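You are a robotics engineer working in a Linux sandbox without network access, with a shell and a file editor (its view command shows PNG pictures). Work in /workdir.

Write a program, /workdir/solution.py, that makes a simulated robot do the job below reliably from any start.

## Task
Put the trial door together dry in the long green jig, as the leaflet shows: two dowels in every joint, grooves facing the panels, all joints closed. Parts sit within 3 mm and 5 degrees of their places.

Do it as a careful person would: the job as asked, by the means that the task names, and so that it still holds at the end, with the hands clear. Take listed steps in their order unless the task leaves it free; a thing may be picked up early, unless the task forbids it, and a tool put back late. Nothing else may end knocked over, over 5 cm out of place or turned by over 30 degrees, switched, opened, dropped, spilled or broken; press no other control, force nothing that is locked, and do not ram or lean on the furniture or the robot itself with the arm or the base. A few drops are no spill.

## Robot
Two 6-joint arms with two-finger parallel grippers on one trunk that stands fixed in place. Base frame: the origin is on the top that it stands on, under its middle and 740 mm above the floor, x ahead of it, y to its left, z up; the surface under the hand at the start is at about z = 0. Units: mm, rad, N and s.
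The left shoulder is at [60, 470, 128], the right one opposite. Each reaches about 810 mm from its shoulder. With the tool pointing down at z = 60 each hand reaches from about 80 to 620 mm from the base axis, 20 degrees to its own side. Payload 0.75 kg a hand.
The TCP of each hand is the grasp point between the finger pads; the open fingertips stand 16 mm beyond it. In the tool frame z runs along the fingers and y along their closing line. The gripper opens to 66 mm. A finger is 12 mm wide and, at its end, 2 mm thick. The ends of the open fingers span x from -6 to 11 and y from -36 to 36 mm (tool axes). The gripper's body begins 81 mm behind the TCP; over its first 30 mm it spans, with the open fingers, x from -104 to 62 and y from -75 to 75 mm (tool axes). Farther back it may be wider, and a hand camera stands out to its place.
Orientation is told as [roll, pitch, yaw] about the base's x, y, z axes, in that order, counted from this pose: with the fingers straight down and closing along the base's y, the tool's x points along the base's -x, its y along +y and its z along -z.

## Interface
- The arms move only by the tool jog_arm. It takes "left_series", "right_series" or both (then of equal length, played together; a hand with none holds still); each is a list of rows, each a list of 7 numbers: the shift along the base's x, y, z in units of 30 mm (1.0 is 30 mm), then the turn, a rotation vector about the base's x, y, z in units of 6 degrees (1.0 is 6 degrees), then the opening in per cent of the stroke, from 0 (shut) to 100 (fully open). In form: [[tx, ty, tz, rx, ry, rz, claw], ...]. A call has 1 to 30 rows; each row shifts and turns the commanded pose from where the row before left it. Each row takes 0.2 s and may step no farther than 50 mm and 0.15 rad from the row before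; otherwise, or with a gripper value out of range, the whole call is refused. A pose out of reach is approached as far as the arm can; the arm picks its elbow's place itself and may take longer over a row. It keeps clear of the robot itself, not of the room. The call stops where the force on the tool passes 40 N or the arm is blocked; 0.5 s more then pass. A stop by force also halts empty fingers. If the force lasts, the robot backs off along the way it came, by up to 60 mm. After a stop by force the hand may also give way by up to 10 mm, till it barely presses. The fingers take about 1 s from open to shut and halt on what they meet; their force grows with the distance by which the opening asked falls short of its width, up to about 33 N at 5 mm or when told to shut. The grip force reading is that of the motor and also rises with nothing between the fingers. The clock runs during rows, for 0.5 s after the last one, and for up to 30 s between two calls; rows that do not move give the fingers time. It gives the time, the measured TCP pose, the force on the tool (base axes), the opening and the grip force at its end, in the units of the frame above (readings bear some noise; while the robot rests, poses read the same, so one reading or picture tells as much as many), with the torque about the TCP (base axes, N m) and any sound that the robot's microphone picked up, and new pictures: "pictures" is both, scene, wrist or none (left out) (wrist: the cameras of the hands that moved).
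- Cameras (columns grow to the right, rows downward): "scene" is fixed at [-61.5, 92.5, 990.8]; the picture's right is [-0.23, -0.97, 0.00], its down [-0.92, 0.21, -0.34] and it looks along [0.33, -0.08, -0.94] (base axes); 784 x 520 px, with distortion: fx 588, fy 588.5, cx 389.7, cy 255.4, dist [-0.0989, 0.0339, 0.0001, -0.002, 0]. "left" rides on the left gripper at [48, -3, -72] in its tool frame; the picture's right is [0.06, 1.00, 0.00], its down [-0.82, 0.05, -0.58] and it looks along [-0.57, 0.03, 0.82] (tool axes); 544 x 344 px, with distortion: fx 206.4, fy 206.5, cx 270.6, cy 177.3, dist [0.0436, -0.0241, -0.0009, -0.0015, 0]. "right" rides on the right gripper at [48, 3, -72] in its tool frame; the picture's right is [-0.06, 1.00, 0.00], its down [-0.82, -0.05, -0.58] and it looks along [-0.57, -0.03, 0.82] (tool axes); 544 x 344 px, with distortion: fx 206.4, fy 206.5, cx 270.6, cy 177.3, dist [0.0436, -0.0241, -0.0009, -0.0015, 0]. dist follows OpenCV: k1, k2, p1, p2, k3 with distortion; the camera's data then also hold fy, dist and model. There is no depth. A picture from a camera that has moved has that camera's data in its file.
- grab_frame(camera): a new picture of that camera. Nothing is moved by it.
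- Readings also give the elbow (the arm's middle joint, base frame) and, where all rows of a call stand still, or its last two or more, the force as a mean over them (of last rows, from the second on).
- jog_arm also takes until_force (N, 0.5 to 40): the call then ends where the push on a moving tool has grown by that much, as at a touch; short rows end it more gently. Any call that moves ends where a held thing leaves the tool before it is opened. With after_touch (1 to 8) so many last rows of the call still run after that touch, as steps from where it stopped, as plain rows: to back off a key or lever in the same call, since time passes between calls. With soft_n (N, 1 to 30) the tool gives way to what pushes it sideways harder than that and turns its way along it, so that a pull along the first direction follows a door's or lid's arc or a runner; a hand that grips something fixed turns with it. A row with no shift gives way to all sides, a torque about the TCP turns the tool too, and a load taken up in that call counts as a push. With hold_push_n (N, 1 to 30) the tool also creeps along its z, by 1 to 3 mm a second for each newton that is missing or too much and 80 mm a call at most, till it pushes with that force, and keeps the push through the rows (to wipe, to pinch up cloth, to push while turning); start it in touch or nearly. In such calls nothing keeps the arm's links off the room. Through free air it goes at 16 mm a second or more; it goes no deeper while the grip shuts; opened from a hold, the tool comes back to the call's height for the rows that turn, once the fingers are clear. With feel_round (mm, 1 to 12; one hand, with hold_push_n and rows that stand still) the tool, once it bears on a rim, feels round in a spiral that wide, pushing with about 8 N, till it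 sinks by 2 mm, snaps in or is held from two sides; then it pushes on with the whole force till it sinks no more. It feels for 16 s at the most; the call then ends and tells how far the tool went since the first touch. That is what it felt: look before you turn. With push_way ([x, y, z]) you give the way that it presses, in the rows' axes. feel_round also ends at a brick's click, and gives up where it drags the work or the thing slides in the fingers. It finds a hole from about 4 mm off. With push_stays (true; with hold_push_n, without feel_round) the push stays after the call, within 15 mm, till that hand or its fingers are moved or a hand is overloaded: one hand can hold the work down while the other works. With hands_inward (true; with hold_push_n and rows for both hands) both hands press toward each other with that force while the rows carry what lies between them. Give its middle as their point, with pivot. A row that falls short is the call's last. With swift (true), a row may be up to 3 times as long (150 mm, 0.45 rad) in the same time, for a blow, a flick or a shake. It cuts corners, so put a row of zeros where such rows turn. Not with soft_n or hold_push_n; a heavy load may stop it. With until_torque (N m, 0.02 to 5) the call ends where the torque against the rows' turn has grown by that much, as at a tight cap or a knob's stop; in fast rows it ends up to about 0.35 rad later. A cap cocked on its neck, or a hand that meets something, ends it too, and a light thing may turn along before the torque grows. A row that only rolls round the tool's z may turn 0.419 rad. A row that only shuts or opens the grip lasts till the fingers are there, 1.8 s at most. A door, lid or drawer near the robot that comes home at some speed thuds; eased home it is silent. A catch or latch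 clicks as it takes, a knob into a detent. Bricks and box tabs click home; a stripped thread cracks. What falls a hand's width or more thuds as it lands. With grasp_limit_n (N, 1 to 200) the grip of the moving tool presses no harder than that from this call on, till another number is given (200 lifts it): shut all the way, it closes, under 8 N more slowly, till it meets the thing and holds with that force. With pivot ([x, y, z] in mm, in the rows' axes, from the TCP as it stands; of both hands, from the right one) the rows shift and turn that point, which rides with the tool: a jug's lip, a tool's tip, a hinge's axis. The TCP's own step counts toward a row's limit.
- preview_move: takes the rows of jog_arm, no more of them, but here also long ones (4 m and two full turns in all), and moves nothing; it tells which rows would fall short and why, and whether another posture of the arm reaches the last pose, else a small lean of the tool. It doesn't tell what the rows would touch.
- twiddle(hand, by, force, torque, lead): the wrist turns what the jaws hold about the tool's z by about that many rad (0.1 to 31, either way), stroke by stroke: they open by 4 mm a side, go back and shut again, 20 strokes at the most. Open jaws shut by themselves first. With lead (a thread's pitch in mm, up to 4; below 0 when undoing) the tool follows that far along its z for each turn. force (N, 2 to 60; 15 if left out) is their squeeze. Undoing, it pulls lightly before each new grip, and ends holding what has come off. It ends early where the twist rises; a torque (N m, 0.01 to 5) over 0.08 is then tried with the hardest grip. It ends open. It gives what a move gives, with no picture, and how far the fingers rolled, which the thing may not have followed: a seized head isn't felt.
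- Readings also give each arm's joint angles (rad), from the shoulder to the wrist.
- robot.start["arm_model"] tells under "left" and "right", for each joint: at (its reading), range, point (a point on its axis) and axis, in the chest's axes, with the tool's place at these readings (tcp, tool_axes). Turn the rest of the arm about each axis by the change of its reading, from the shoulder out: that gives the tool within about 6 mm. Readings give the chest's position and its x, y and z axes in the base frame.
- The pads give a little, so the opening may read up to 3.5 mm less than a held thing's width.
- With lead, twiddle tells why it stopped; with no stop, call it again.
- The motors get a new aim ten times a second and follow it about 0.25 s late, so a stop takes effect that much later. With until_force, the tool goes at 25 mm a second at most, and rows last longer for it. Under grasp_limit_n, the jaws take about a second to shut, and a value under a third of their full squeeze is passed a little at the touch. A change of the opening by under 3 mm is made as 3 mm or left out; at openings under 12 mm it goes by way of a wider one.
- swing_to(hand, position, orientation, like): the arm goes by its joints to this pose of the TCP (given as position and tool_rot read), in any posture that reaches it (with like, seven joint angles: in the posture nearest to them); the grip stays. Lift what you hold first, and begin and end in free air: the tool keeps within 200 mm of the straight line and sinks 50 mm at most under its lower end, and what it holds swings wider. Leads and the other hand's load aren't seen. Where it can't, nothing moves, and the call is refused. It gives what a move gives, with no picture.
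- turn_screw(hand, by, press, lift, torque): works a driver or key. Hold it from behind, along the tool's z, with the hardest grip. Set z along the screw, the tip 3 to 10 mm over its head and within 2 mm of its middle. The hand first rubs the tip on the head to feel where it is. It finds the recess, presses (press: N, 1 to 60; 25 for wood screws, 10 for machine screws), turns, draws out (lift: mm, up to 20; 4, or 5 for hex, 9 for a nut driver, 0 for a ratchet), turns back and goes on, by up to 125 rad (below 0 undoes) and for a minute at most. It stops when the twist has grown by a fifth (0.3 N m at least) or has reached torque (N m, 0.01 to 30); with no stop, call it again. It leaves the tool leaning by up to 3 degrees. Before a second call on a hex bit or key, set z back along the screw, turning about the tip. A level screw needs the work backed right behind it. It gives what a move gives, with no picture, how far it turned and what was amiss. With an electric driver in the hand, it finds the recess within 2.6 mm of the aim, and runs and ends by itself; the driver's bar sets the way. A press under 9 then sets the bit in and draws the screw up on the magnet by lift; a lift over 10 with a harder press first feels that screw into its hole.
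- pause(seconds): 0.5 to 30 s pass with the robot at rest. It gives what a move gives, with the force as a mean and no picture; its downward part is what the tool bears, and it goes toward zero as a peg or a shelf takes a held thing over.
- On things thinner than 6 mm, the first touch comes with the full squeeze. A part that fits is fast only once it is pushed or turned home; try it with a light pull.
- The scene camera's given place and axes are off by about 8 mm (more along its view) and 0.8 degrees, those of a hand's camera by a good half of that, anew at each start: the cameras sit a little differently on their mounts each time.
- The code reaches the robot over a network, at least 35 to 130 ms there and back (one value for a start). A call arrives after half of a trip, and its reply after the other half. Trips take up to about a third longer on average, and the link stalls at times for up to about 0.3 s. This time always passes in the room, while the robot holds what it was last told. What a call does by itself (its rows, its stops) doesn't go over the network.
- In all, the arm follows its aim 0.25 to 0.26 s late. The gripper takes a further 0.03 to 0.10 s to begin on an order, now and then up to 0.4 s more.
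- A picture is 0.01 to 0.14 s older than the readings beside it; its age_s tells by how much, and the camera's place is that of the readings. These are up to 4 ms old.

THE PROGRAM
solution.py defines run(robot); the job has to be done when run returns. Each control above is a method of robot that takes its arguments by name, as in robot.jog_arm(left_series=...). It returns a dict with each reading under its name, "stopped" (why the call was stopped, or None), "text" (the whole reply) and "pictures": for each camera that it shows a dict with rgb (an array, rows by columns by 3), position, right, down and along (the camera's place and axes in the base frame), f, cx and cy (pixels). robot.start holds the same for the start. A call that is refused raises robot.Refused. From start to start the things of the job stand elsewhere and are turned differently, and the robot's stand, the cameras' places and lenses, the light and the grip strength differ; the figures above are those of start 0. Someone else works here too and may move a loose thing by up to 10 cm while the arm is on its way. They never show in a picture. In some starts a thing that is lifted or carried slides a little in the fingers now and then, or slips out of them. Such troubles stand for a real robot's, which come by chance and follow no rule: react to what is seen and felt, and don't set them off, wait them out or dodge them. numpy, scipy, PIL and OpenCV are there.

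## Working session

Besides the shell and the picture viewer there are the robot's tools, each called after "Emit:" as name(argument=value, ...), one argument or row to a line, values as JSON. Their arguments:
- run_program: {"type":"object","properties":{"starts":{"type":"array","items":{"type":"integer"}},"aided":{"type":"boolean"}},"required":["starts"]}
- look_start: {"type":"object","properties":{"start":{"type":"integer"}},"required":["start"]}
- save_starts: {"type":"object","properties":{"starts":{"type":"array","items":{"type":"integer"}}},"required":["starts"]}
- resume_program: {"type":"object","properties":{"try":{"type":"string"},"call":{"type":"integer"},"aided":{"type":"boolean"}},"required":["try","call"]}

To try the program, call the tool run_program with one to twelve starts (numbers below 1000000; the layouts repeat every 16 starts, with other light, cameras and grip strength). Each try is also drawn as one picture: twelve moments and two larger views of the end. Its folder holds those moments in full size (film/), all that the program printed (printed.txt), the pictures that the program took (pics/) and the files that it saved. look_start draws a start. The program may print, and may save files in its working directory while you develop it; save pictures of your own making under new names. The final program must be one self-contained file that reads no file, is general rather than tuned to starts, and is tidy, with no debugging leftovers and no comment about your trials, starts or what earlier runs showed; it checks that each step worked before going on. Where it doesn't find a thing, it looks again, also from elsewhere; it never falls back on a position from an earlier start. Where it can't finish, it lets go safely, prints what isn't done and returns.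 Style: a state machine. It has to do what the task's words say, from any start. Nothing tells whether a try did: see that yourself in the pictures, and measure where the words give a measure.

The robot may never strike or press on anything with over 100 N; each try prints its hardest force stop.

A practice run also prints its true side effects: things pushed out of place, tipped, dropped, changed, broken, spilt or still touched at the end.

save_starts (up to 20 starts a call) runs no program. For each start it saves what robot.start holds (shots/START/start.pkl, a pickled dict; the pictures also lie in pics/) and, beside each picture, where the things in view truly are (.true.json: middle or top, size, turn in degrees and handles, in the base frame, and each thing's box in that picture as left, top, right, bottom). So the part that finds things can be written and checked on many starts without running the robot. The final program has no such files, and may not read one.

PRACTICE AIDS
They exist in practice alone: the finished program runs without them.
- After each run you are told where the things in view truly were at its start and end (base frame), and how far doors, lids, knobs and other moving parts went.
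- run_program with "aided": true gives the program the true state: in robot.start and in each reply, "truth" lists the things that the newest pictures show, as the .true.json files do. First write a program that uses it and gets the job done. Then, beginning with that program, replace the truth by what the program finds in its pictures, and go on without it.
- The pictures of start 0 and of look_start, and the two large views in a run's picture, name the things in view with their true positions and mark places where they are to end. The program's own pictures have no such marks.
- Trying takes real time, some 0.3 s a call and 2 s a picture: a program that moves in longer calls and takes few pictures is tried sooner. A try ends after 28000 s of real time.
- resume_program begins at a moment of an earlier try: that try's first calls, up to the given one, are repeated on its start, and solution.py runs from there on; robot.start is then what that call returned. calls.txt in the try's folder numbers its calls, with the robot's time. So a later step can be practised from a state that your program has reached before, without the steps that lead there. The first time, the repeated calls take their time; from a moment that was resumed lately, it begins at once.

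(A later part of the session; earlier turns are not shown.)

```bash
cd /workdir && cat src/e_motion.py
```

```text
# ------------------------------------------------------------------------------------ motion

class Trouble(Exception):
    """A step did not go as it should."""


# What stands fixed round the station, as poses and half sizes: the camera's post, the walls on the left
# and behind the bench, and the two leaflets as far forward as they may lean.
FIXTURES = [(pose((0, 0, 400)), (25, 25, 400)), (pose((300, 700, 400)), (900, 90, 900)),
            (pose((760, 0, 400)), (90, 1200, 900))]
FIXTURES += [(pose((465, y, 0), rot(Y * 31 * DEG)) @ pose((50, 0, 150)), (50, 290, 150)) for y in (40, -780)]
ROW_UNITS = np.repeat([30, 6 * DEG], 3)
LEVERS = np.array([450, 450, 350, 220, 220, 180])  # about how far the hand goes as each joint turns


def joint_line(start, end, step):
    return list(np.linspace(start, end, int(norm((end - start) * LEVERS) / step) + 2)[1:])


class Space:
    """The room that an arm and its load have among the things and beside the other arm."""

    def __init__(self, rig, hand, floor=36.0, ignore=(), other_poses=(), opening=None):
        world, other = rig.world, OTHER[hand]
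        self.hand, self.floor, self.opening = hand, floor, opening or max(rig.width(hand), rig.arms[hand].opening)
        boxes = FIXTURES + [(world.place(b) @ pose(b.shape.limits.mean(0)), b.shape.size / 2)
                            for b in world.bodies if b.bearer != hand and b not in ignore]
        self.frames, self.halves = inv([T for T, _ in boxes]), np.array([half for _, half in boxes])
        self.other = np.vstack([arm_balls(other, inverse(other, T), rig.width(other))
                                for T in other_poses or [world.tool(other)]])
        self.load = np.zeros((0, 4))
        for body in world.bodies:
            if body.bearer == hand:
                radius, (low, high) = body.shape.size[0] / 2, body.shape.limits
                grid = [np.linspace(a + radius, b - radius, 1 + int((b - a) / 18)) for a, b in zip(low, high)]
                centres = apply(body.place.value, np.stack(np.meshgrid(*grid), -1).reshape(-1, 3))
                self.load = np.c_[centres, np.full(len(centres), radius)]

    def gaps(self, T, spare=0.0):
        """The arm's gap to each obstacle at a pose of the tool; the last is far below zero if it is out of reach."""
        q = inverse(self.hand, T)
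        balls = np.vstack([arm_balls(self.hand, q, self.opening), np.c_[apply(T, self.load[:, :3]), self.load[:, 3]]])
        centres, radii = balls[:, :3], balls[:, 3]
        local = centres @ self.frames[:, :3, :3].transpose(0, 2, 1) + self.frames[:, None, :3, 3]
        things = box_distance(local, self.halves[:, None])
        arm = (cdist(centres, self.other[:, :3]) - self.other[:, 3]).min(1) - 10
        gaps = (np.vstack([things, arm, centres[:, 2] - self.floor]) - radii).min(1)
        return np.append(gaps, 1000 if comfortable(self.hand, q, spare) else -1000)

    def room(self, T, spare=0.0):
        return self.gaps(T, spare).min()

    def route(self, start, goal, margin=18.0):
        """Waypoints of a short way that keeps a margin, which may shrink toward what is near the way's ends."""
        random, ends = np.random.default_rng(0), [(T, self.gaps(T)) for T in (start, goal)]

        def free(q):
            T, wanted = forward(self.hand, q)[0], margin
            for end, gaps in ends:
                way = span(T, end)
                wanted = np.minimum(wanted, np.r_[gaps[:-1] - 2 + 0.08 * way, gaps[-1] if way < 50 else margin])
            return np.allclose(inverse(self.hand, T), q) and (self.gaps(T) >= wanted).all()

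        def grow(tree, aim):
            branch = min(tree, key=lambda path: norm((path[-1] - aim) * LEVERS))
            steps = list(takewhile(free, joint_line(branch[-1], aim, 12)))
            tree += [branch + steps[:count] for count in (len(steps) // 2, len(steps)) if count]
            return branch + steps

        roots = np.array([inverse(self.hand, T) for T in (start, goal)])
        trees, aim, paths = [[[root]] for root in roots], roots[1], [None, None]
        for attempt in range(1500):
            first = attempt % 2
            paths[first] = grow(trees[first], aim)
            paths[1 - first] = grow(trees[1 - first], paths[first][-1])
            if np.allclose(paths[0][-1], paths[1][-1]):
                break
            share = np.clip(random.uniform(-0.5, 1.5), 0, 1)
            aim = (1 - share, share) @ roots + random.normal(0, random.choice((25, 60, 150)), 6) / LEVERS
        else:
            raise Trouble("there is no free way")
        way = paths[0] + paths[1][-2::-1]
        for _ in range(80 * bool(attempt)):
            a, b = sorted(random.choice(len(way), 2, replace=False))
            shortcut = joint_line(way[a], way[b], 12)
            if len(shortcut) < b - a and all(map(free, random.permutation(shortcut))):
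                way[a + 1:b + 1] = shortcut
        return [forward(self.hand, q)[0] for q in way[:0:-2][::-1]]


class Arm:
    """The commanded state of an arm, and the dead band that friction gives each of its joints."""

    # The middle and the half width of the bands, and what each mm of lever of the hand's weight adds to them.
    MIDDLE = DEG * np.array([(0, 0.21, -0.04, 0.03, -0.07, 0), (0, -0.00344, -0.00084, -0.0054, -0.0031, 0)])
    HALF = DEG * np.array([(0.125, 0.16, 0.22, 0.155, 0.225, 0.12), (0, 0.0021, 0.00085, 0.0004, 0.0005, 0)])
    SCATTER = np.repeat([0.38, 0.13 * DEG], 3)  # of the pose that a call ends at
    GIVE = DEG / np.array([3000, 4000, 7000, 1800, 2800, 1000])  # of each joint, for a torque of 1 N mm

    def __init__(self, hand, reply):
        self.hand, self.aim, self.opening = hand, read_pose(reply, hand), 66.0

    def lead(self, q, ways):
        """By how much the command has to lead joints that move these ways, or that are to stay put."""
        lever = -effects(self.hand, q, -100 * Z)[2]
        return self.MIDDLE[0] + self.MIDDLE[1] * lever + np.sign(ways) * (self.HALF[0] + self.HALF[1] * abs(lever))

    def commands(self, q, postures, strain=0.0):
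        """Commanded poses that take the joints through postures and ease them to rest; a strain makes them push."""
        aims, ways = [self.aim], np.zeros(6)
        for count, posture in enumerate(postures, 1):
            change = posture - q
            moves = np.abs(change) > np.where(change * ways > 0, 0.0, 0.02 * DEG)
            q, ways = q + change * moves, np.where(moves, change, ways)
            command = q + self.lead(q, ways) + strain * min(count / 3, 1)
            aims += straight(aims[-1], forward(self.hand, command)[0], 31)
        almost = shifted(aims[-1], 0.07 * difference(aims[-2], aims[-1]))
        return [*aims[1:-1], almost, aims[-1], aims[-1], aims[-1]]

    def rows(self, aims):
        rows = []
        for aim in aims:
            step = np.round(difference(aim, self.aim) / ROW_UNITS, 3)
            rows.append([*map(float, step), float(np.clip(self.opening / 0.66, 0, 100))])
            self.aim = shifted(self.aim, step * ROW_UNITS)
        return rows


class Rig:
    """The robot, moved in true poses: its errors, as far as the world knows them, are allowed for."""

    def __init__(self, robot):
        self.robot, self.reply = robot, robot.start
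        self.arms = {h: Arm(h, self.reply) for h in SIDE}
        told = {name: Picture(name, data, self.reply).told for name, data in self.reply["pictures"].items()}
        self.world = World(told["scene"], {h: inv(read_pose(self.reply, h)) @ told[h] for h in SIDE},
                           {h: read_posture(self.reply, h) for h in SIDE})

    def take(self, reply):
        self.reply = reply
        for hand in SIDE:
            self.world.moved(hand, read_posture(reply, hand))

    def width(self, hand):
        return self.reply[hand + "_grip_width"]

    def force(self, hand):
        return np.array(self.reply.get(hand + "_mean force", self.reply[hand + "_ft_force"]))

    def picture(self, camera):
        data = self.robot.grab_frame(camera=camera)["pictures"][camera]
        return self.world.mask(Picture(camera, data, self.reply))

    def play(self, aims, **options):
        """Sends commanded poses, one for each row.  Tells whether the call was cut short."""
        count = max(map(len, aims.values()))
        for first in range(0, count, 30):
            series = {h + "_series": self.arms[h].rows((a + a[-1:] * count)[first:min(first + 30, count)])
                      for h, a in aims.items()}
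            self.take(self.robot.jog_arm(**series, **options))
            if self.reply["stopped"] or "out of reach" in self.reply["text"]:
                for hand in aims:
                    self.arms[hand].aim = read_pose(self.reply, hand)
                return True
        return False

    def swing(self, hand, command):
        """Gives the joints a command outright, which leaves the commanded pose exactly known."""
        aim = forward(hand, command)[0]
        angles = Rotation.from_matrix(aim[:3, :3] @ TOOL_DOWN).as_euler("xyz")
        self.take(self.robot.swing_to(hand=hand, position=aim[:3, 3].tolist(), orientation=angles.tolist(),
                                      like=np.insert(command, 2, 0).tolist()))
        self.arms[hand].aim = aim

    def relax(self, hand):
        """Lets an arm stay where it is without pushing."""
        q = self.world.q[hand]
        try:
            self.swing(hand, q + self.arms[hand].lead(q, 0))
        except self.robot.Refused:
            log('  RELAX REFUSED')
            self.play({hand: self.arms[hand].commands(q, [q])})

    def drive(self, aims):
        if self.play(aims):
            for hand in aims:
                self.relax(hand)
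            raise Trouble("a move was cut short")

    def follow(self, paths):
        """Takes one arm or both through lists of joint readings."""
        self.drive({hand: self.arms[hand].commands(self.world.q[hand], path) for hand, path in paths.items()})

    def line(self, hand, waypoints, step=24.0):
        """Joint readings along straight lines through true poses."""
        poses = [self.world.tool(hand)]
        for goal in waypoints:
            poses += straight(poses[-1], goal, step)
        return np.array([inverse(hand, T) - self.world.joint_error(hand) for T in poses[1:]])

    def go(self, hand, *waypoints, step=24.0):
        self.follow({hand: self.line(hand, waypoints, step)})

    def travel(self, hand, goal):
        """Goes to a pose by a way that is clear of everything known."""
        self.go(hand, *Space(self, hand).route(self.world.tool(hand), goal))

    def effects(self, hand, point):
        return effects(hand, self.world.q[hand] + self.world.joint_error(hand), point)

    def nudge(self, hand, goal, point, limits):
        """A fine move by only those joints that are worth their scatter, judged at a point of the tool."""
        wanted = np.r_[difference(goal @ pose(point), self.world.tool(hand) @ pose(point)) / limits, np.zeros(6)]
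        gains = np.r_[self.effects(hand, point) / np.reshape(limits, (6, 1)), np.eye(6) / (6 * DEG)]
        scatter = np.minimum(norm(inv(self.effects(hand, 0 * Z)) * Arm.SCATTER, axis=1), 0.2 * DEG)
        choices = []
        for used in list(product((0, 1), repeat=6))[1:]:
            change = np.linalg.lstsq(gains * used, wanted, rcond=1e-9)[0] * used
            left = np.abs(gains @ change - wanted)
            choices.append((norm(np.maximum(left, 8 * left - 4))**2 + norm(gains * used * scatter)**2, change))
        q, change = self.world.q[hand], min(choices, key=lambda choice: choice[0])[1]
        self.follow({hand: joint_line(q, q + change, 8)})

    def bring(self, hand, goal, point, leeway):
        """Moves an empty hand straight to a pose, till a point of it is within so much of its place."""
        self.go(hand, goal, step=7)
        for _ in range(5):
            if (np.abs(apply(goal, point) - apply(self.world.tool(hand), point)) < leeway).all():
                return
            self.nudge(hand, goal, point, (*leeway, 0.025, 0.025, 0.025))

    def sink(self, hand, point, depth):
        """Joint readings that lower a point of the tool by the shoulder alone, so that it cannot stray."""
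        q = self.world.q[hand]
        return joint_line(q, q - np.eye(6)[1] * depth / self.effects(hand, point)[2, 1], 3)

    def steer(self, hand, point, shift):
        """Joint readings that shift a point of the tool a little by the shoulder and the wrist, which rub least."""
        joints = np.eye(6)[:, [1, 3, 4, 5]]
        return self.world.q[hand] + joints @ np.linalg.solve(self.effects(hand, point)[[0, 1, 2, 5]] @ joints, [*shift, 0])

    def stroke(self, hand, path, point, sway=(), force=0.0, pace=1.0):
        """Commands to follow a path in touch and bear down.

        Meanwhile a point of the tool sways along x and y, and about z and y, by as many of these as are given.
        """
        gains, sway = self.effects(hand, point), np.pad(sway, (0, 4 - len(sway)))
        moves = np.vstack([np.pad(inv(gains[[0, 1, 5], 3:]).T, ((0, 0), (3, 0))), inv(gains)[:, 4]])
        path = [*path] + [path[-1]] * (26 - len(path) if sway.any() else 3 * bool(force))
        k = np.arange(1, len(path) + 1)[:, None]
        figure = np.sin(pace * k * (1.1, 0.75, 0.55, 1.1)) * np.minimum(np.minimum(k, k[::-1] - 1) / 6, 1) * sway
        return self.arms[hand].commands(self.world.q[hand], path + figure @ moves, -gains[2] * Arm.GIVE * force)

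    def sweep(self, hand, *stroke, **how):
        self.drive({hand: self.stroke(hand, *stroke, **how)})

    def jaws(self, hand, opening):
        self.arms[hand].opening = opening
        self.play({hand: [self.arms[hand].aim] * 3})


class Touch:
    """A hand's fingertips on a point of a seated part, which belongs at a level and leans by so much."""

    def __init__(self, rig, hand, tip, level, lean):
        self.rig, self.hand, self.tip, self.lean = rig, hand, tip, lean
        self.drift = np.array([level / 250, 0])  # by which a hand strays as it presses
        self.aim = np.append(apply(rig.world.tool(hand), tip)[:2] - lean, level)

    def off(self):
        return apply(self.rig.world.tool(self.hand), self.tip) - self.aim

    def stroke(self, sway, force):
        """Commands for a round of pressing, which also steers the door toward plumb."""
        off = self.off()[:2]
        self.drift = np.clip(self.drift + 0.2 * (off - self.lean), -2, 2) * any(sway)
        self.lean = self.lean - np.clip(0.6 * self.lean, -1.5, 1.5)
        shift = np.append(-np.clip(0.6 * off, -1.5, 1.5) - self.drift, -0.5)
        return self.rig.stroke(self.hand, [self.rig.steer(self.hand, self.tip, shift)], self.tip, sway, force)
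```

```bash
cd /workdir && sed -n 1,380p src/f_job.py
```

```text
# ----------------------------------------------------------------------------------- the job

HOME = {"left": pose((350, 460, 300), pointing(-45)), "right": pose((340, -540, 300), pointing(60))}
SLIDE_HEIGHT = {STILE: 27.0, MUNTIN: 27.0, PANEL: 36.0}  # at which a part passes over the dowels to its neighbour
APPROACH = 13.0  # the gap up to which a part is carried before it is aimed by sight

# How far a part is likely to shift and turn, in its own axes: in the fingers between two looks, and off its seat.
HELD_PLAY = np.array([0.003, 0.12, 0.2, 0.003, 1e-4, 1e-4])
RACKED_PLAY = (0.2, 0.2, 0.3, 0.005, 0.005, 1e-4)
SEATED_PLAY = {LOWER_RAIL: (0.2, 0.5, 0.05, 1e-4, 1e-4, 3e-4), DOWEL: (0.1, 0.1, 0.5, 0.01, 0.01, 1e-4),
               STILE: (0.15, 0.15, 0.25, 0.005, 0.008, 0.004), MUNTIN: (0.15, 0.15, 0.25, 0.005, 0.008, 0.004),
               PANEL: (0.3, 1, 0.4, 0.003, 0.008, 0.003), UPPER_RAIL: (1.2, 0.6, 0.8, 0.004, 0.008, 0.004)}

# The state that mends it when a state goes wrong, and how often a state is entered for one piece at the most.
REMEDIES = {"take_stock": "survey", "choose": "search", "reach": "search", "grasp": "let_go", "hoist": "carry",
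            "slide": "back_off", "poise": "back_off", "lower": "lift", "push": "lift",
            "press": "revisit", "check": "regrip", "regrip": "let_go", "straighten": "let_go",
            "give_up": "withdraw", "withdraw": "retire", "retire": "report"}
PATIENCE = {"poise": 30, "lower": 30, "lift": 30, "check": 14}

# Where the left hand looks round from, counted from the jig's middle, with heading and tilt.  The right mirrors it.
OUTLOOKS = (((-40, 170, 260), 0, 0), ((60, 290, 290), -90, 0), ((-10, 170, 270), 50, 0), ((-80, 130, 140), 0, 20),
            ((-30, 150, 120), -70, 0), ((0, 170, 200), -90, 30), ((110, 190, 260), -20, 0))


class Piece:
    """A place in the door: what goes there, on which piece it sits and where, and which hand puts it there."""

    def __init__(self, name, shape, hand, support, seat, sideways=0):
        self.name, self.shape, self.hand, self.support, self.seat = name, shape, hand, support, seat
        self.sideways = sideways  # it is slid in from its own +y (1) or -y (-1), so that groove and panel meet
        self.body = self.grip = None
        self.entry = {LOWER_RAIL: JIG_TOP - JIG_FLOOR, PANEL: GROOVE_DEEP, UPPER_RAIL: DOWEL_LONG - UPRIGHT_BORE,
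                      DOWEL: support and support.shape.size[2] - seat[2, 3]}.get(shape, DOWEL_LONG - RAIL_BORE)


def next_aim(misses, spread):
    """The offset from its seat at which a part is likeliest to enter, after it has not at these."""
    offsets = np.mgrid[-16:17, -16:17, -8:9].reshape(3, -1).T * np.divide(spread, 4)
    odds = (1 + norm(offsets / spread, axis=1) ** 2 / 3) ** -2.5
    for miss in misses:
        odds *= 1 - 0.85 * np.exp(-norm(offsets - miss, axis=1) ** 2 / 1.5)
    return offsets[odds.argmax()]


def leaflet(jig, first_side):
    """The pieces in the leaflet's order.  Uprights and panels, whose order is free, begin on the given side."""
    rail = Piece("bottom rail", LOWER_RAIL, "left", jig, pose(JIG_FLOOR * Z))
    groove = RAIL_HIGH - GROOVE_DEEP
    filling = [Piece("right stile", STILE, "left", rail, pose((0, JOINTS[2], RAIL_HIGH))),
               Piece("right panel", PANEL, "right", rail, pose((0, JOINTS[2] / 2, groove))),
               Piece("muntin", MUNTIN, "left", rail, pose((0, JOINTS[1], RAIL_HIGH))),
               Piece("left panel", PANEL, "right", rail, pose((0, JOINTS[0] / 2, groove))),
               Piece("left stile", STILE, "left", rail, pose((0, JOINTS[0], RAIL_HIGH)) @ HALF_TURN)]
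    lower, upper = [], []
    for upright, hand in zip(filling[::-2], ("left", "left", "right")):
        for y in sorted(HOLES, reverse=hand == "right"):
            bore = pose(upright.seat[:3, 3] + y * Y)
            lower.append(Piece("dowel under the " + upright.name, DOWEL, hand, rail, raised(bore, -RAIL_BORE)))
            upper.append(Piece("dowel in the " + upright.name, DOWEL, hand, upright,
                               inv(upright.seat) @ raised(bore, UPRIGHT_LONG - UPRIGHT_BORE)))
    top = Piece("top rail", UPPER_RAIL, "right", rail, pose((RAIL_HIGH + UPRIGHT_LONG) * Z))
    filling = filling[::-SIDE[first_side]]
    for piece in filling[1:]:
        piece.sideways = -SIDE[first_side] * round(piece.seat[1, 1])
    return [rail, *lower, *filling, *upper, top]


class Job:
    """The state machine.  Each state is a method that returns the name of the next one."""

    def __init__(self, robot):
        self.rig = Rig(robot)
        self.world = self.rig.world
        self.state, self.trouble, self.visits = "survey", None, Counter()
        self.todo, self.done, self.misses, self.pictures, self.watched = [], [], [], [], {}
        self.jig = self.rack = self.piece = self.part = self.source = self.hand = None

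    def run(self):
        while self.state:
            self.visits[self.state] += 1
            if self.visits[self.state] > PATIENCE.get(self.state, 7):
                self.state = "give_up"
            if self.state != 'take_stock': save(self, '%s %s t=%.0f' % (self.state, self.piece and self.piece.name, self.rig.reply['time_s']))
            try:
                self.state = getattr(self, self.state)()
            except (Trouble, self.rig.robot.Refused) as trouble:
                log('TROUBLE', self.state, trouble)
                lost = self.holding() and not self.pinched()
                self.state, self.trouble = "let_go" if lost else REMEDIES.get(self.state, self.state), str(trouble)

    # -- looking

    def outlooks(self, hand):
        """The poses to look round from; each time that they are used again they differ."""
        middle, side = self.world.place(self.jig)[:3, 3] * (1, 1, 0), SIDE[hand]
        again = (0, 1, -1)[(self.visits["survey"] + self.visits["search"] - 1) % 3]
        return [pose(middle + np.multiply(place, (1, side, 1)) + 15 * again * X, pointing((heading + 10 * again) * side, tilt))
                for place, heading, tilt in OUTLOOKS]

    def look(self, cameras, seated=()):
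        """Takes pictures, and fits the jig, the rack and these seated bodies to them."""
        pictures = [self.rig.picture(camera) for camera in cameras]
        shares = [agreement(self.world, pictures, body) for body in (self.jig, self.rack)]
        shares += [self.refit(pictures, body) for body in seated]
        log('  look', np.round(shares, 2))
        return pictures

    def refit(self, pictures, body):
        """Fits a seated body, which may have been pushed a little.  Tells the share of its outline that is found."""
        spread, steady = np.divide(SEATED_PLAY[body.shape], 4), body.shape in (LOWER_RAIL, DOWEL)
        if body is not self.part and not steady:
            spread *= (1, 1, 0, 1, 1, 0.3) if body.shape is PANEL else (1, 0, 0, 0.1, 1, 0.1)
        return track(self.world, pictures, body, spread, steady=steady)

    def watch(self, hand, target, other_poses):
        """Puts a hand's camera where it sees a point from the front, out of the other arm's way."""
        world, side = self.world, SIDE[hand]
        space = Space(self.rig, hand, other_poses=[world.tool(OTHER[hand]), *other_poses], opening=66.0)
        last, there = self.watched.get(hand, (np.inf, None))
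        if norm(target - last) < 30 and span(world.tool(hand), there) < 15 and space.room(there) > 10:
            return
        views = product((180, 210, 250, 300, 360), (45, 33, 57, 22, 70, 12), (72, 60, 82, 48), (12, 34))
        for distance, swing, slant, dip in sorted(views, key=lambda v: v[0] + 2 * abs(v[1] - 45) + 2 * abs(v[2] - 72)):
            heading = (swing - 90) * side
            sight, axes = pointing(heading, slant)[:, 2] * distance, pointing(heading, slant - dip)
            T = pose(target - sight - axes @ world.mount[hand].value[:3, 3], axes)
            if space.room(T, 5) > 20 and world.cast(target - sight, sight[None])[0][0] > 1 - 45 / distance:
                log('  watch', hand, distance, swing, slant, dip)
                self.rig.arms[hand].opening, self.watched[hand] = 66.0, (target, T)
                return self.rig.travel(hand, T)
        raise Trouble("there is no place to watch from")

    def make_way(self, hand, poses):
        """Sends the other arm home if it is in the way of these poses."""
        other = OTHER[hand]
        if Space(self.rig, other, floor=0.0, ignore=self.world.bodies, other_poses=poses).room(self.world.tool(other)) < 15:
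            self.rig.travel(other, HOME[other])

    # -- the piece in hand

    def seat(self, piece=None):
        piece = piece or self.piece
        return self.world.place(piece.support.body) @ piece.seat

    def mouth(self):
        """The seat that the part is aimed at: the top rail's goes with the uprights' lean."""
        if self.piece.shape is not UPPER_RAIL:
            return self.seat()
        leans = [apply(self.world.place(p.body) - self.seat(p), UPRIGHT_LONG * Z) for p in self.done if p.shape in UPRIGHTS]
        return pose(np.median(leans, 0) * (1, 1, 0)) @ self.seat()

    def hover(self, gap):
        """The part's pose at a gap from where it first meets the door."""
        side = self.piece.sideways
        if not side:
            return self.seat() @ pose((self.piece.entry + gap) * Z)
        aside = pose((0, side * (gap + 4), SLIDE_HEIGHT[self.piece.shape] + 2))
        return self.seat() @ aside @ turn(-3.5 * DEG * side * X, self.lip())

    def poised(self):
        """The pose from which the shoulder alone lowers the part to where it is likeliest to enter the door."""
        piece, way = self.piece, self.rig.effects(self.hand, self.in_tool())[:, 1]
        gap = np.clip(self.height() - piece.entry, 4, 5.5)
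        sunk = 3.5 if (piece.shape, piece.support.shape) == (DOWEL, LOWER_RAIL) else 0.5
        half = piece.shape.size[1] / 2
        x, y, ends = next_aim(self.misses, (1, 1, half / 250))
        aim = shifted(self.mouth(), np.array([x, y, piece.entry - sunk, 0, 0, ends / half]))
        return shifted(aim, way / way[2] * (gap + sunk))

    def lip(self):
        """The point of the part that first meets the door."""
        return -self.piece.sideways * self.piece.shape.size[1] / 2 * Y

    def in_tool(self, point=(0, 0, 0)):
        return apply(self.part.place.value, point)

    def pinch(self):
        """The point of the part that lies between the fingers."""
        return apply(inv(self.world.place(self.part)) @ self.world.tool(self.hand), FINGERTIP - 4 * Z) * (0, 1, 1)

    def neighbours(self):
        """The seated bodies round the present piece's place, from the bottom up."""
        piece = self.piece
        return [p.body for p in self.done if p is not piece and (p.shape, piece.shape) != (DOWEL, DOWEL)
                and abs((inv(self.seat()) @ self.seat(p))[1, 3]) < (p.shape.size[1] + piece.shape.size[1]) / 2 + 20]

    def miss(self, goal, point=(0, 0, 0)):
        """By how much a point of the part, and its axes, are off a pose, in the jig's axes."""
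        off = difference(self.world.place(self.part) @ pose(point), goal @ pose(point))
        return (off.reshape(2, 3) @ self.world.place(self.jig)[:3, :3]).ravel()

    def height(self):
        return self.miss(self.seat())[2]

    def plumb(self):
        """The part's pose if it stood as high as it does in a door that is plumb."""
        support = self.piece.support
        return raised(self.seat(support) @ self.piece.seat if support.support else self.seat(), self.height())

    def lean(self):
        return self.miss(self.plumb(), self.piece.shape.size[2] * Z)[0]

    def holding(self):
        return self.part is not None and self.part.bearer == self.hand

    def pinched(self):
        return abs(self.rig.width(self.hand) - self.piece.shape.size[0] + 1) < 2.2

    def tool_for(self, place):
        return place @ inv(self.part.place.value)

    def look_at_door(self):
        """Fits the seated part and its neighbours, from both hands."""
        share = self.refit(self.look([OTHER[self.hand], self.hand], self.neighbours()), self.part)
        log('  look door', round(share, 2)); save(self)
        return share

    def look_at_load(self, slack=1.0, alone=False):
        """Fits the held part, which may have slid in the fingers."""
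        if not self.pinched():
            raise Trouble("the part has left the hand")
        pictures = self.look([self.hand]) if alone else self.look([OTHER[self.hand], self.hand], self.neighbours())
        share = track(self.world, pictures, self.part, slack * HELD_PLAY, self.pinch())
        log('  look load', round(share, 2)); save(self)
        if self.piece.shape is UPPER_RAIL: log('  tops', [apply(self.world.place(p.body) - self.seat(p), UPRIGHT_LONG * Z) for p in self.done if p.shape in (STILE, MUNTIN)])

    def nudge(self, goal, point, limits):
        """Moves the part unseen till it should be within limits of a pose."""
        for attempt in range(8):
            if (np.abs(self.miss(goal(), point)) < np.multiply(limits, 1 + 0.06 * attempt)).all():
                return
            self.rig.nudge(self.hand, self.tool_for(goal()), self.in_tool(point), limits)
            log('   nudge', fd(self.miss(goal(), point)))

    def settle(self, goal, point, leeway):
        """Moves the part till it is seen near a pose, which is reckoned anew after each look."""
        _, long, high = self.piece.shape.size
        limits = np.r_[leeway, 1.5, np.minimum((min(3 / long, 2.5 / high), 2.5 / high, 1.1 / long), 0.025)]
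        for attempt in range(5):
            self.nudge(goal, point, limits)
            self.look_at_load()
            log('  align', fd(self.miss(goal(), point)))
            if (np.abs(self.miss(goal(), point)) < limits * (1.2 + 0.15 * attempt)).all():
                return
        if norm(self.miss(goal(), point)[:2]) > 2.5:
            raise Trouble("the part cannot be brought into line")

    def close_on(self, place):
        """Grips the part, taking it to be at this place."""
        rig, world, hand = self.rig, self.world, self.hand
        rig.bring(hand, place @ self.piece.grip, FINGERTIP, (0.8, 0.8, 1))
        rig.jaws(hand, 0.0)
        log('  width', rig.width(hand), rig.reply[hand + '_gripper_force'])
        if not self.pinched():
            raise Trouble("the fingers did not close on the part")
        held, pinch = inv(world.tool(hand)) @ world.place(self.part), self.pinch()
        held = turn(np.cross(held[:3, 0], Y * np.sign(held[1, 0])), apply(held, pinch)) @ held
        held[1, 3] -= apply(held, pinch)[1]
        world.put(self.part, hand, held, (0.3, 0.4, 0.4, 0.01, 0.01, 0.008), pinch)

    def grip_top(self):
        """Closes the fingers on the seated part's top, where it would be if the part stood plumb."""
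        self.attend()
        top, place = self.piece.shape.size[2] * Z, self.plumb()
        axes = self.overhead(self.hand, top)[:3, :3]
        self.piece.grip = inv(place) @ pose(apply(place, top - 12 * Z), axes) @ pose(-FINGERTIP)
        self.rig.jaws(self.hand, min(self.piece.shape.size[0] + 20 + 2 * abs(self.lean()), 66))
        self.rig.go(self.hand, raised(place @ self.piece.grip, 20), step=10)
        self.close_on(place)

    def choose_grip(self, hand, sources):
        """One of the part's poses, and a pose of the tool in its axes that suits it there and at its seat."""
        shape, side = self.piece.shape, SIDE[hand]
        places = self.hover(APPROACH), raised(self.seat(), 9 * (shape in UPRIGHTS))
        space = Space(self.rig, hand, 5.0, [self.part], [HOME[OTHER[hand]]], shape.size[0] + 16)
        facing = HALF_TURN if self.seat()[0, 0] < 0 else np.eye(4)
        depths = {DOWEL: (11,), LOWER_RAIL: (13,)}.get(shape, (20, 16, 12))
        offsets = [y for y in (0, 5, -5, 15, 30, 40, 46) if abs(y) < max(shape.size[1] / 2 - 12, 1)]
        best, least = (None, None), np.inf
        for depth, offset, tilt in product(depths, offsets, range(0, 63, 3)):
            cost = tilt + abs(offset) - depth
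            grip = facing @ pose((0, offset * side, shape.size[2] - depth), pointing(-90 * side, tilt)) @ pose(-FINGERTIP)
            if cost >= least or (shape.distance(apply(grip, HAND_BALLS[:, :3])) < HAND_BALLS[:, 3] + 3).any():
                continue
            cost += 2 * max(48 - inverse(hand, places[0] @ grip)[2] / DEG, 0)
            later = min(space.room(place @ grip, 7) for place in places)
            for source in sources:
                room = min(later, *(space.room(raised(source @ grip, up), 4) for up in (0, 25, 50)))
                if room > -1 and cost + 4 * max(5 - room, 0) < least:
                    best, least = (source, grip), cost + 4 * max(5 - room, 0)
                    log('  grip', hand, depth, offset, tilt, round(room, 1), round(inverse(hand, places[0] @ grip)[2] / DEG))
        return best

    # -- states

    def survey(self):
        """Finds the jig and the rack, and learns the arms' errors while the hands look round."""
        rig, world = self.rig, self.world
        for hand in SIDE:
            if world.tool(hand)[2, 3] < 280:
                rig.play({hand: [raised(rig.arms[hand].aim, up) for up in (20, 40, 60)]})
            rig.swing(hand, inverse(hand, HOME[hand]))
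        pictures, world.bodies = [rig.picture(camera) for camera in ("scene", *SIDE)], []
        for shape in (JIG, RACK):
            if not find_standing(world, pictures[:self.visits["survey"]], [shape], 1, (10, 30, 3, 0.003, 0.003, 0.05)):
                raise Trouble("the jig or the dowel rack is not seen")
        self.jig, self.rack = fixed = list(world.bodies)
        for body in fixed:
            if world.place(body)[0, 0] < 0:
                world.turn_about(body)
        place, self.rack.shape = world.place(self.jig), FULL_RACK
        world.put(self.rack, self.jig, inv(place) @ world.place(self.rack), (2, 10, 2, 0.003, 0.003, 0.01))
        world.put(self.jig, None, place, (18, 18, 2, 0.003, 0.003, 0.02))
        for outlooks in zip(*map(self.outlooks, SIDE)):
            rig.follow({hand: rig.line(hand, [outlook]) for hand, outlook in zip(SIDE, outlooks)})
            pictures += [rig.picture(hand) for hand in SIDE]
        for views in (pictures[3::2], pictures[4::2]):
            world.see_fingers(views[0])
            score = calibrate(world, [world.mask(view) for view in views], fixed)
            log('calibrated', round(score, 2))
            if score < 0.55:
                raise Trouble("a hand's camera does not find the jig")
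        eye = world.scene.value[:3, 3]
        sights = [unit(T[:3, 3] - eye) for T in (place, world.place(self.jig))]
        world.scene.value = turn(np.cross(*sights), eye) @ world.scene.value
        world.fade(world.scene, 0.0, np.diag(np.square([8, 8, 14, 0.012, 0.012, 0.012])))
        self.pictures = [world.mask(picture) for picture in pictures if picture.told[2, 3] > 300]

        def shift_rack(count):  # the row of dowels also fits a place or two along
            self.rack.place.value = self.rack.place.value @ pose(count * RACK_PITCH * Y)
            return agreement(world, self.pictures[1:], self.rack, need=np.inf), count

        shift = world.best_of(shift_rack, range(-2, 3))
        score = calibrate(world, pictures[:1], fixed)
        log('rack', shift, 'scene', round(score, 2))
        rig.take(rig.reply)
        return "take_stock"

    def take_stock(self):
        """Finds the parts, and tells the rails apart by their bores and the uprights by their grooves."""
        rig, world, pictures = self.rig, self.world, self.pictures
        rails = find_standing(world, pictures, [UPPER_RAIL, LOWER_RAIL], 2)
        uprights = find_standing(world, pictures, [ANY_UPRIGHT], 3)
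        panels = find_standing(world, pictures, [PANEL], 2)
        if len(rails + uprights + panels) < 7:
            raise Trouble("not all parts are seen")
        floor = RAIL_HIGH - GROOVE_DEEP
        bores = [min(shade(world, pictures, rail, [(0, y + d, floor) for d in HOLES], 8 * Y) for y in JOINTS)
                 for rail in rails]
        rails[int(np.argmin(bores))].shape = LOWER_RAIL
        rig.take(rig.reply)
        top = np.mean([apply(world.place(body), UPRIGHT_LONG * Z) for body in uprights], 0)
        for place, heading, tilt in (((0, -45, 50), 60, 0), ((0, 10, 50), -90, 25)):
            rig.travel("left", pose(top + place, pointing(heading, tilt)))
            pictures.append(rig.picture("left"))
            world.observe(pictures[-1], self.jig)
        world.bodies = [body for body in world.bodies if body not in uprights]
        uprights = find_standing(world, pictures, [ANY_UPRIGHT], 3)
        if len(uprights) < 3:
            raise Trouble("not all uprights are seen")
        ends = np.array([[shade(world, pictures, body, [(0, y, UPRIGHT_LONG - z) for z in range(10, 100, 10)], 4.5 * X)
                          for y in (WIDE / 2, -WIDE / 2)] for body in uprights])
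        log('bores', np.round(bores, 2), 'ends', np.round(ends, 2).tolist())
        for body, (ahead, behind) in zip(uprights, ends):
            body.shape = MUNTIN if max(ahead, behind) == ends.max(1).min() else STILE
            if behind < ahead:
                world.turn_about(body)
        rig.take(rig.reply)
        log('jig', fmt(world.place(self.jig)), [world.errors[h][0].value / DEG for h in SIDE])
        log('\n'.join('%s %s' % (b.shape.size, fmt(inv(world.place(self.jig)) @ world.place(b))) for b in world.bodies[1:]))
        self.rack.shape, self.pictures = RACK, []
        for y, *_ in FULL_RACK.pegs:
            world.add(DOWEL, pose((0, y, RACK_FLOOR)), RACKED_PLAY, self.rack)
        jig = Piece("jig", JIG, None, None, np.eye(4))
        jig.body = self.jig
        self.visits, self.todo = Counter(), leaflet(jig, "left" if world.place(self.jig)[1, 3] > 25 else "right")
        return "choose"
```

```bash
cd /workdir && sed -n 380,757p src/f_job.py
```

```text
    def choose(self):
        """Picks the next piece, a part for it, and the way to grip that part."""
        world = self.world
        if not self.todo:
            return "retire"
        self.piece = piece = self.todo[0]
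        self.part, self.hand = piece.body, piece.hand
        if piece.body:
            return "revisit"
        spare = [b for b in world.bodies if b.shape is piece.shape and b.bearer in (None, self.rack)]
        if not spare:
            return "search"
        self.part = max(spare, key=lambda b: world.place(b)[:3, 1] @ self.seat()[:3, 1] if piece.shape is STILE else
                        world.place(b)[1, 3] * (SIDE[piece.hand] if piece.shape is DOWEL else 1))
        self.source = source = world.place(self.part)
        sources = [source] + [source @ HALF_TURN] * (piece.shape is not STILE)
        for hand in (piece.hand, OTHER[piece.hand]):
            source, piece.grip = self.choose_grip(hand, sources)
            if source is not None:
                if source is not sources[0]:
                    world.turn_about(self.part)
                self.source, self.hand, piece.hand = source, hand, hand
                return "reach"
        raise Trouble("there is no way to grip the part")

    def reach(self):
        """Brings the open hand over the part and looks at it from close by."""
        rig, world, hand, part, grip = self.rig, self.world, self.hand, self.part, self.piece.grip
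        self.make_way(hand, [raised(world.place(part) @ grip, up) for up in (0, 60)] + [self.hover(APPROACH) @ grip])
        rig.arms[hand].opening = part.shape.size[0] + 16
        rig.travel(hand, raised(world.place(part) @ grip, 45))
        play = {DOWEL: (0.01, 0.01, 0.01, 1e-4, 1e-4, 0), PANEL: (0.5, 0.3, 0.3, 0.001, 0.004, 0.004)}
        share = track(world, self.look([hand]), part, play.get(part.shape, (0.3, 0.3, 0.05, 3e-4, 0.001, 0.002)))
        log('  look part', round(share, 2)); save(self)
        if share < 0.55 and part.shape is not DOWEL:
            raise Trouble("the part is not where it was")
        return "grasp"

    def grasp(self):
        self.source = self.world.place(self.part)
        self.close_on(self.source)
        return "hoist"

    def hoist(self):
        """Lifts the part straight out of its holder, and clear of the leaflet."""
        rig, hand = self.rig, self.hand
        start, space = self.world.tool(hand), Space(rig, hand)
        for up in range(55, 200, 15):
            if space.gaps(raised(start, up))[:len(FIXTURES)].min() > 10 or space.room(raised(start, up + 15)) < -100:
                break
        rig.go(hand, raised(start, 36), step=6)
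        rig.go(hand, raised(start, up))
        self.look_at_load(2, alone=True)
        log('  held', up, fd(difference(self.piece.grip @ self.part.place.value, np.eye(4))))
        return "carry"

    def carry(self):
        """Takes the part to the door, and the other hand to where it can watch."""
        poses = [self.tool_for(self.hover(APPROACH)), self.tool_for(self.seat())]
        self.make_way(self.hand, poses)
        self.rig.travel(self.hand, poses[0])
        self.rig.relax(self.hand)
        sight = -70 * SIDE[self.hand] * Y if self.piece.shape is UPPER_RAIL else self.lip() / 2
        self.watch(OTHER[self.hand], apply(self.hover(0), sight), poses)
        self.look_at_load(2)
        log('  held', fd(difference(self.piece.grip @ self.part.place.value, np.eye(4))))
        return "slide" if self.piece.sideways else "poise"

    def slide(self):
        """Slides the part's lower end onto its neighbour; as the hand goes on, the upper end follows."""
        rig, hand, lip = self.rig, self.hand, self.lip()
        lifted, top = pose(SLIDE_HEIGHT[self.piece.shape] * Z), lip + 150 * Z

        def check_lip():
            self.look_at_load(3)
            log('  slid', fd(self.miss(self.seat() @ lifted, lip)), fd(self.miss(self.seat() @ lifted, top))[:2], rig.force(hand))
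            if self.miss(self.seat(), lip)[:3] @ self.seat()[:3, 1] * self.piece.sideways > 2:
                raise Trouble("the panel does not find the groove")

        self.settle(lambda: self.hover(5), lip, (0.9, 1.5))
        path = rig.line(hand, [self.tool_for(self.hover(-9))], step=0.25)
        rig.sweep(hand, path, self.in_tool(lip), (min(2.2 + self.visits["slide"], 5.5), 0), pace=0.5)
        log('  slid blind', fd(self.miss(self.seat() @ lifted, lip)), rig.force(hand))
        check_lip()
        goal = self.seat() @ lifted @ turn(0.6 * X * rotvec(inv(self.seat()) @ self.world.place(self.part)), top)
        rig.sweep(hand, rig.line(hand, [self.tool_for(goal @ pose(unit(lip)))], step=0.7), self.in_tool(top), (1, 0))
        check_lip()
        if self.piece.shape is not PANEL:
            return "poise"
        path = rig.line(hand, [self.tool_for(raised(self.seat(), GROOVE_DEEP + 5))], step=1.5)
        rig.sweep(hand, path, self.in_tool())
        return "poise"

    def poise(self):
        """Aims the part at its seat."""
        leeways = {LOWER_RAIL: (0.8, 0.8), UPPER_RAIL: (0.4, 0.6), PANEL: (0.9, 2.0), DOWEL: (0.4, 0.4)}
        self.settle(self.poised, 0 * Z, leeways.get(self.piece.shape, (0.5, 0.5)))
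        return "lower"

    def lower(self):
        """Lowers the part onto the door, and bears on it and rocks it there to make it enter."""
        rig, hand, piece = self.rig, self.hand, self.piece
        rig.sweep(hand, rig.sink(hand, self.in_tool(), self.height() - piece.entry + 3), self.in_tool())
        log('  lower', fd(self.miss(self.seat())), rig.force(hand))
        self.misses.append(self.miss(self.mouth())[[0, 1, 5]] * (1, 1, piece.shape.size[1] / 2))
        for sway, force in (((), 6), ((1.2, 1.2, DEG * (piece.shape is UPPER_RAIL)), 4.5)):
            rig.sweep(hand, rig.sink(hand, self.in_tool(), 0.5), self.in_tool(), sway, force)
            log('  lower', sway, fd(self.miss(self.seat())), rig.force(hand))
            if self.height() < piece.entry - 1.8:
                return "push"
        raise Trouble("the part does not enter")

    def push(self):
        """Pushes the part on till it sits or its dowels bite, and sees that it has not just slid in the fingers."""
        rig, hand, shape = self.rig, self.hand, self.piece.shape
        if shape in (DOWEL, UPPER_RAIL):
            rig.sweep(hand, rig.sink(hand, FINGERTIP, 0.5), FINGERTIP, () if shape is DOWEL else (0, 2, DEG), 8)
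        for _ in range({DOWEL: 0, UPPER_RAIL: 0, LOWER_RAIL: 4}.get(shape, 1)):
            before = self.height()
            if before < 2:
                break
            path = rig.line(hand, [self.tool_for(raised(self.seat(), max(before - 4, 0)))], step=1)
            rig.sweep(hand, path, FINGERTIP, (0, 1 if shape is PANEL else 2), 3 if shape is PANEL else 7)
            log('  pushed', fd(self.miss(self.seat())), fd(self.miss(self.seat(), self.pinch()))[:2], rig.force(hand))
            if self.height() > before - 1:
                break
        rig.relax(hand)
        if shape is not DOWEL:
            self.look_at_load(3)
            log('  seen', fd(self.miss(self.seat())))
            if not -3 < self.height() < self.piece.entry - 1:
                raise Trouble("the part does not enter")
        if shape in (*UPRIGHTS, UPPER_RAIL):
            goal = pose(self.miss(self.seat())[:3] * (0, shape is UPPER_RAIL, 1)) @ self.seat()
            self.nudge(lambda: goal, self.pinch(), (1, 1, 3, 0.05, 0.05, 0.05))
        return "release"

    def release(self):
        rig, hand, piece = self.rig, self.hand, self.piece
        self.lodge(self.height())
        rig.jaws(hand, piece.shape.size[0] + 14)
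        rig.go(hand, raised(self.world.tool(hand), 20 if piece.shape is DOWEL else 34), step=10)
        return "press" if (piece.shape, piece.support.shape) == (DOWEL, LOWER_RAIL) else "check"

    def press(self):
        """Presses the part home with the fingertips; the top rail takes a hand at each end."""
        rig, shape = self.rig, self.piece.shape
        if shape is UPPER_RAIL:
            spots = {hand: RAIL_HIGH * Z + side * JOINTS[0] * Y for hand, side in SIDE.items()}
            for hand, spot in spots.items():
                rig.arms[hand].opening = THICK + 20
                rig.travel(hand, raised(self.overhead(hand, spot), 20))
            self.look_at_door()
        else:
            self.attend()
            spots = {self.hand: shape.size[2] * Z}
        touches = [self.touch(hand, spot) for hand, spot in spots.items()]
        peek(self)
        try:
            self.bear_on(touches)
        finally:
            self.lift_off(touches)
        self.lodge(0)
        return "check"

    def lodge(self, height):
        """Takes the part to stand in the door at about this height over its seat."""
        piece = self.piece
        spread = SEATED_PLAY[piece.shape] + np.array([0, 0, 2, 0.005, 0.003, 0]) * (piece.shape is not DOWEL)
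        self.world.put(self.part, piece.support.body, raised(piece.seat, max(height, 0)), spread)
        piece.body = self.part

    def overhead(self, hand, spot):
        """The steepest pose in which a hand has its fingertips just over a point of the seated part."""
        top = apply(raised(self.seat(), self.height() + 4), spot)
        poses = [pose(top, pointing(-90 * SIDE[hand], tilt)) @ pose(-FINGERTIP) for tilt in range(0, 60, 3)]
        return next((T for T in poses if inverse(hand, T)[2] > 50 * DEG), poses[-1])

    def attend(self):
        """Brings the hand that reaches it most steeply over the seated part, and has the other watch."""
        rig, shape = self.rig, self.piece.shape
        goals = {hand: self.overhead(hand, shape.size[2] * Z) for hand in ([self.hand] if shape is DOWEL else SIDE)}
        self.hand = hand = min(goals, key=lambda hand: np.arccos(-goals[hand][2, 2]) + 10 * DEG * (hand != self.hand))
        if span(self.world.tool(hand), goals[hand]) > 45:
            poses = [raised(goals[hand], up) for up in (20, -25)]
            self.make_way(hand, poses)
            rig.arms[hand].opening = shape.size[0] + 20
            rig.travel(hand, poses[0])
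            self.watch(OTHER[hand], apply(self.plumb(), shape.size[2] / 2 * Z), poses)
            self.look_at_door()

    def touch(self, hand, spot):
        """Sets a hand's fingertips on a point of the part; they stand apart where the door would rock away."""
        rig, world, piece, axes = self.rig, self.world, self.piece, self.overhead(hand, spot)[:3, :3]
        dowel = piece.shape is DOWEL
        top = apply(raised(self.seat(), self.height()) if dowel else world.place(self.part), spot)
        opening, edge = (7.0, 5.0) if not dowel else (0.0, 3.5) if piece.support.shape is LOWER_RAIL else (1.5, 4.2)
        tip = FINGERTIP + X * min(-30 * axes[2, 0], edge)
        rig.jaws(hand, opening)
        way = rig.effects(hand, tip)[:3, 1]
        rig.bring(hand, pose(top + 4 * way / way[2], axes) @ pose(-tip), tip, (0.6, 0.8 if dowel else 1.5, 1.5))
        rig.follow({hand: rig.sink(hand, tip, (apply(world.tool(hand), tip) - top)[2])})
        log('  touch', hand, round(tip[0], 1), rig.width(hand), apply(world.tool(hand), tip) - top)
        return Touch(rig, hand, tip, apply(self.seat(), spot)[2], self.miss(self.seat(), spot)[:2] * (not dowel))

    def bear_on(self, touches):
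        """Presses harder and harder, swaying so that no dowel jams, till the part sinks no more near its seat."""
        shape, force, hardest = self.piece.shape, 10, min(22 + 3 * self.visits["press"], 30)
        sway = {DOWEL: (0.8, 1.1), UPPER_RAIL: (0, 2.5, 0, 1.5 * DEG)}.get(shape, (0, 1.6))
        enough, rounds, creep = (25, 30, 0.2) if shape is UPPER_RAIL else (16, 16, 0.4)
        heights = np.array([touch.off()[2] for touch in touches])
        for _ in range(rounds):
            before, eased = heights, 3 * np.clip(heights.max() - heights - 2.5, 0, 2)
            if shape is UPPER_RAIL: sway = SWAYS[_ % len(SWAYS)]; hardest = min(hardest, 24)
            try:
                self.rig.drive({touch.hand: touch.stroke(sway, force - less) for touch, less in zip(touches, eased)})
            except Trouble:
                hardest = force - 3
            heights = np.array([touch.off()[2] for touch in touches])
            log('  press', force, np.round(sway, 2), *[(t.hand[0] + ' %s %s') % (t.off(), self.rig.force(t.hand).round()) for t in touches]); peek(self)
            if heights.min() < -3.5 or (heights - before).max() > 4:
                raise Trouble("the fingers have come off the part")
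            low, sunk = heights.max() < 3.2, (before - heights).max()
            if low and sunk < creep and force >= min(enough, hardest):
                return
            if force < enough if low else sunk < 4:
                force += 4 if force < 18 else 3
            force = min(force, hardest)
        raise Trouble("the part does not go home")

    def lift_off(self, touches):
        """Eases the press and takes the fingertips off the part without dragging or pulling it."""
        rig, height = self.rig, np.mean([touch.off()[2] for touch in touches])
        if -3.5 < height < self.height() + 4:
            rig.drive({touch.hand: touch.stroke((), 5) for touch in touches})
            self.lodge(height - 1)
        for touch in touches:
            rig.relax(touch.hand)
            log('  left at', touch.off(), rig.width(touch.hand))
            if rig.width(touch.hand) > rig.arms[touch.hand].opening + 1:
                rig.jaws(touch.hand, self.piece.shape.size[0] + 4)
        rig.follow({touch.hand: rig.sink(touch.hand, touch.tip, -8) for touch in touches})
        for touch in touches:
            rig.go(touch.hand, raised(self.world.tool(touch.hand), 12 + max(self.height() - height, 0)), step=8)

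    def revisit(self):
        """Brings both hands back to a piece that is already in the door."""
        if self.piece.shape is not UPPER_RAIL:
            self.attend()
        return "check"

    def check(self):
        """Measures how the part sits, and ticks the piece off if it is home and plumb."""
        piece, shape = self.piece, self.piece.shape
        in_rail = (shape, piece.support.shape) == (DOWEL, LOWER_RAIL)
        if shape is UPPER_RAIL:
            for hand, side in SIDE.items():
                self.watch(hand, apply(self.seat(), 70 * side * Y - 30 * Z), [])
        share = 1 if in_rail else self.look_at_door()
        off = self.miss(self.seat(), shape.size[2] * Z)
        log('  RESULT', piece.name, fd(off), round(share, 2), round(self.lean(), 1))
        if (share < 0.4 and shape is not DOWEL) or off[2] < -3.5:
            raise Trouble("the part is not seen in its place")
        if abs(self.lean()) > 8:
            self.trouble = "the door has tipped in the jig"
            return "straighten"
        if off[2] + abs(off[3]) * shape.size[1] / 2 > (3 if shape is PANEL else 1.8):
            self.trouble = "the part is not home"
            if shape in (LOWER_RAIL, PANEL) or (in_rail and abs(off[2] - 10.3) < 1.3):
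                raise Trouble(self.trouble)
            return "press"
        if shape in (*UPRIGHTS, UPPER_RAIL) and max(abs(off[:2])) > 1.5 + 0.5 * self.visits["press"]:
            self.trouble = "the part leans"
            return "press"
        self.done.append(self.todo.pop(0))
        self.visits, self.misses = Counter(), []
        rail = self.done[0]
        rail.seat[1, 3] = rail.body.place.value[1, 3]
        for seated in self.done:
            self.world.put(seated.body, seated.support.body, seated.seat.copy(), SEATED_PLAY[seated.shape])
        return "choose"

    def straighten(self):
        """Rights a door that has tipped in the jig, by shutting the fingers where its top belongs."""
        self.grip_top()
        return "release"

    # -- states that mend

    def lift(self):
        """Lifts the part just off the door, to be aimed anew."""
        self.rig.relax(self.hand)
        self.rig.go(self.hand, raised(self.world.tool(self.hand), self.piece.entry + 6 - self.height()), step=3)
        self.look_at_load(3)
        return "back_off" if self.visits["lift"] % 8 == 0 else "poise"

    def back_off(self):
        """Takes the part off the door the way it came."""
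        tool, goal = self.world.tool(self.hand), self.tool_for(self.hover(APPROACH))
        self.rig.go(self.hand, raised(tool, goal[2, 3] - tool[2, 3]), goal, step=4)
        return "carry"

    def regrip(self):
        """Takes hold again of a part that sits amiss."""
        self.grip_top()
        return "lift"

    def let_go(self):
        """Opens the hand and draws it back."""
        rig, world, hand, piece = self.rig, self.world, self.hand, self.piece
        if piece.body and self.holding():
            return "release"
        rig.jaws(hand, piece.shape.size[0] + 20)
        rig.go(hand, raised(world.tool(hand), 90 if piece.body and piece.shape is UPPER_RAIL else 45), step=10)
        return "revisit" if piece.body else "search"

    def search(self):
        """Looks for the part anew, from more and more places; a dowel is found by its rack."""
        rig, world, shape, pictures, found = self.rig, self.world, self.piece.shape, [], []
        hole = (inv(world.place(self.rack)) @ self.source)[:3, 3]
        if self.part in world.bodies:
            world.bodies.remove(self.part)
        self.part = self.piece.body = None
        for outlooks in ((0, 1), (2, 6)):
            for hand in SIDE:
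                for T in [self.outlooks(hand)[k] for k in outlooks] + [HOME[hand]]:
                    if Space(rig, hand, opening=66.0).room(T) > 20:
                        rig.arms[hand].opening = 66.0
                        rig.travel(hand, T)
                        pictures.append(rig.picture(hand))
            pictures.append(rig.picture("scene"))
            if shape is not DOWEL:
                found = find_standing(world, pictures, [shape])
            elif track(world, pictures, self.rack, (0.5, 0.2, 0.1, 1e-4, 1e-4, 0.002)) > 0.5:
                found = [world.add(DOWEL, pose(hole), RACKED_PLAY, self.rack)]
            rig.take(rig.reply)
            if found:
                if shape is STILE and world.place(found[0])[:3, 1] @ self.source[:3, 1] < 0:
                    world.turn_about(found[0])
                return "choose"
        raise Trouble("the part cannot be found")

    # -- states that end

    def give_up(self):
        """Takes a part that is still in the hand back to where it came from."""
        rig, hand = self.rig, self.hand
        if self.holding() and not self.piece.body:
            goal = self.tool_for(self.source)
            rig.go(hand, raised(self.world.tool(hand), 20), step=5)
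            self.make_way(hand, [goal, raised(goal, 60)])
            rig.travel(hand, raised(goal, 50))
            rig.bring(hand, raised(goal, 36), self.in_tool(), (0.6, 0.6, 2))
            rig.go(hand, raised(goal, 1), step=3)
        return "withdraw"

    def withdraw(self):
        if self.holding():
            self.world.put(self.part, None, self.world.place(self.part), UNSURE)
            self.rig.jaws(self.hand, self.part.shape.size[0] + 16)
            self.rig.go(self.hand, raised(self.world.tool(self.hand), 45), step=10)
        return "retire"

    def retire(self):
        for hand in SIDE:
            self.rig.travel(hand, HOME[hand])
        return "report"

    def report(self):
        if self.done and not self.todo:
            print("The door is together.")
        else:
            print("Not done:", ", ".join(piece.name for piece in self.todo) or "the whole door", f"({self.trouble})")


def run(robot):
    Job(robot).run()
```

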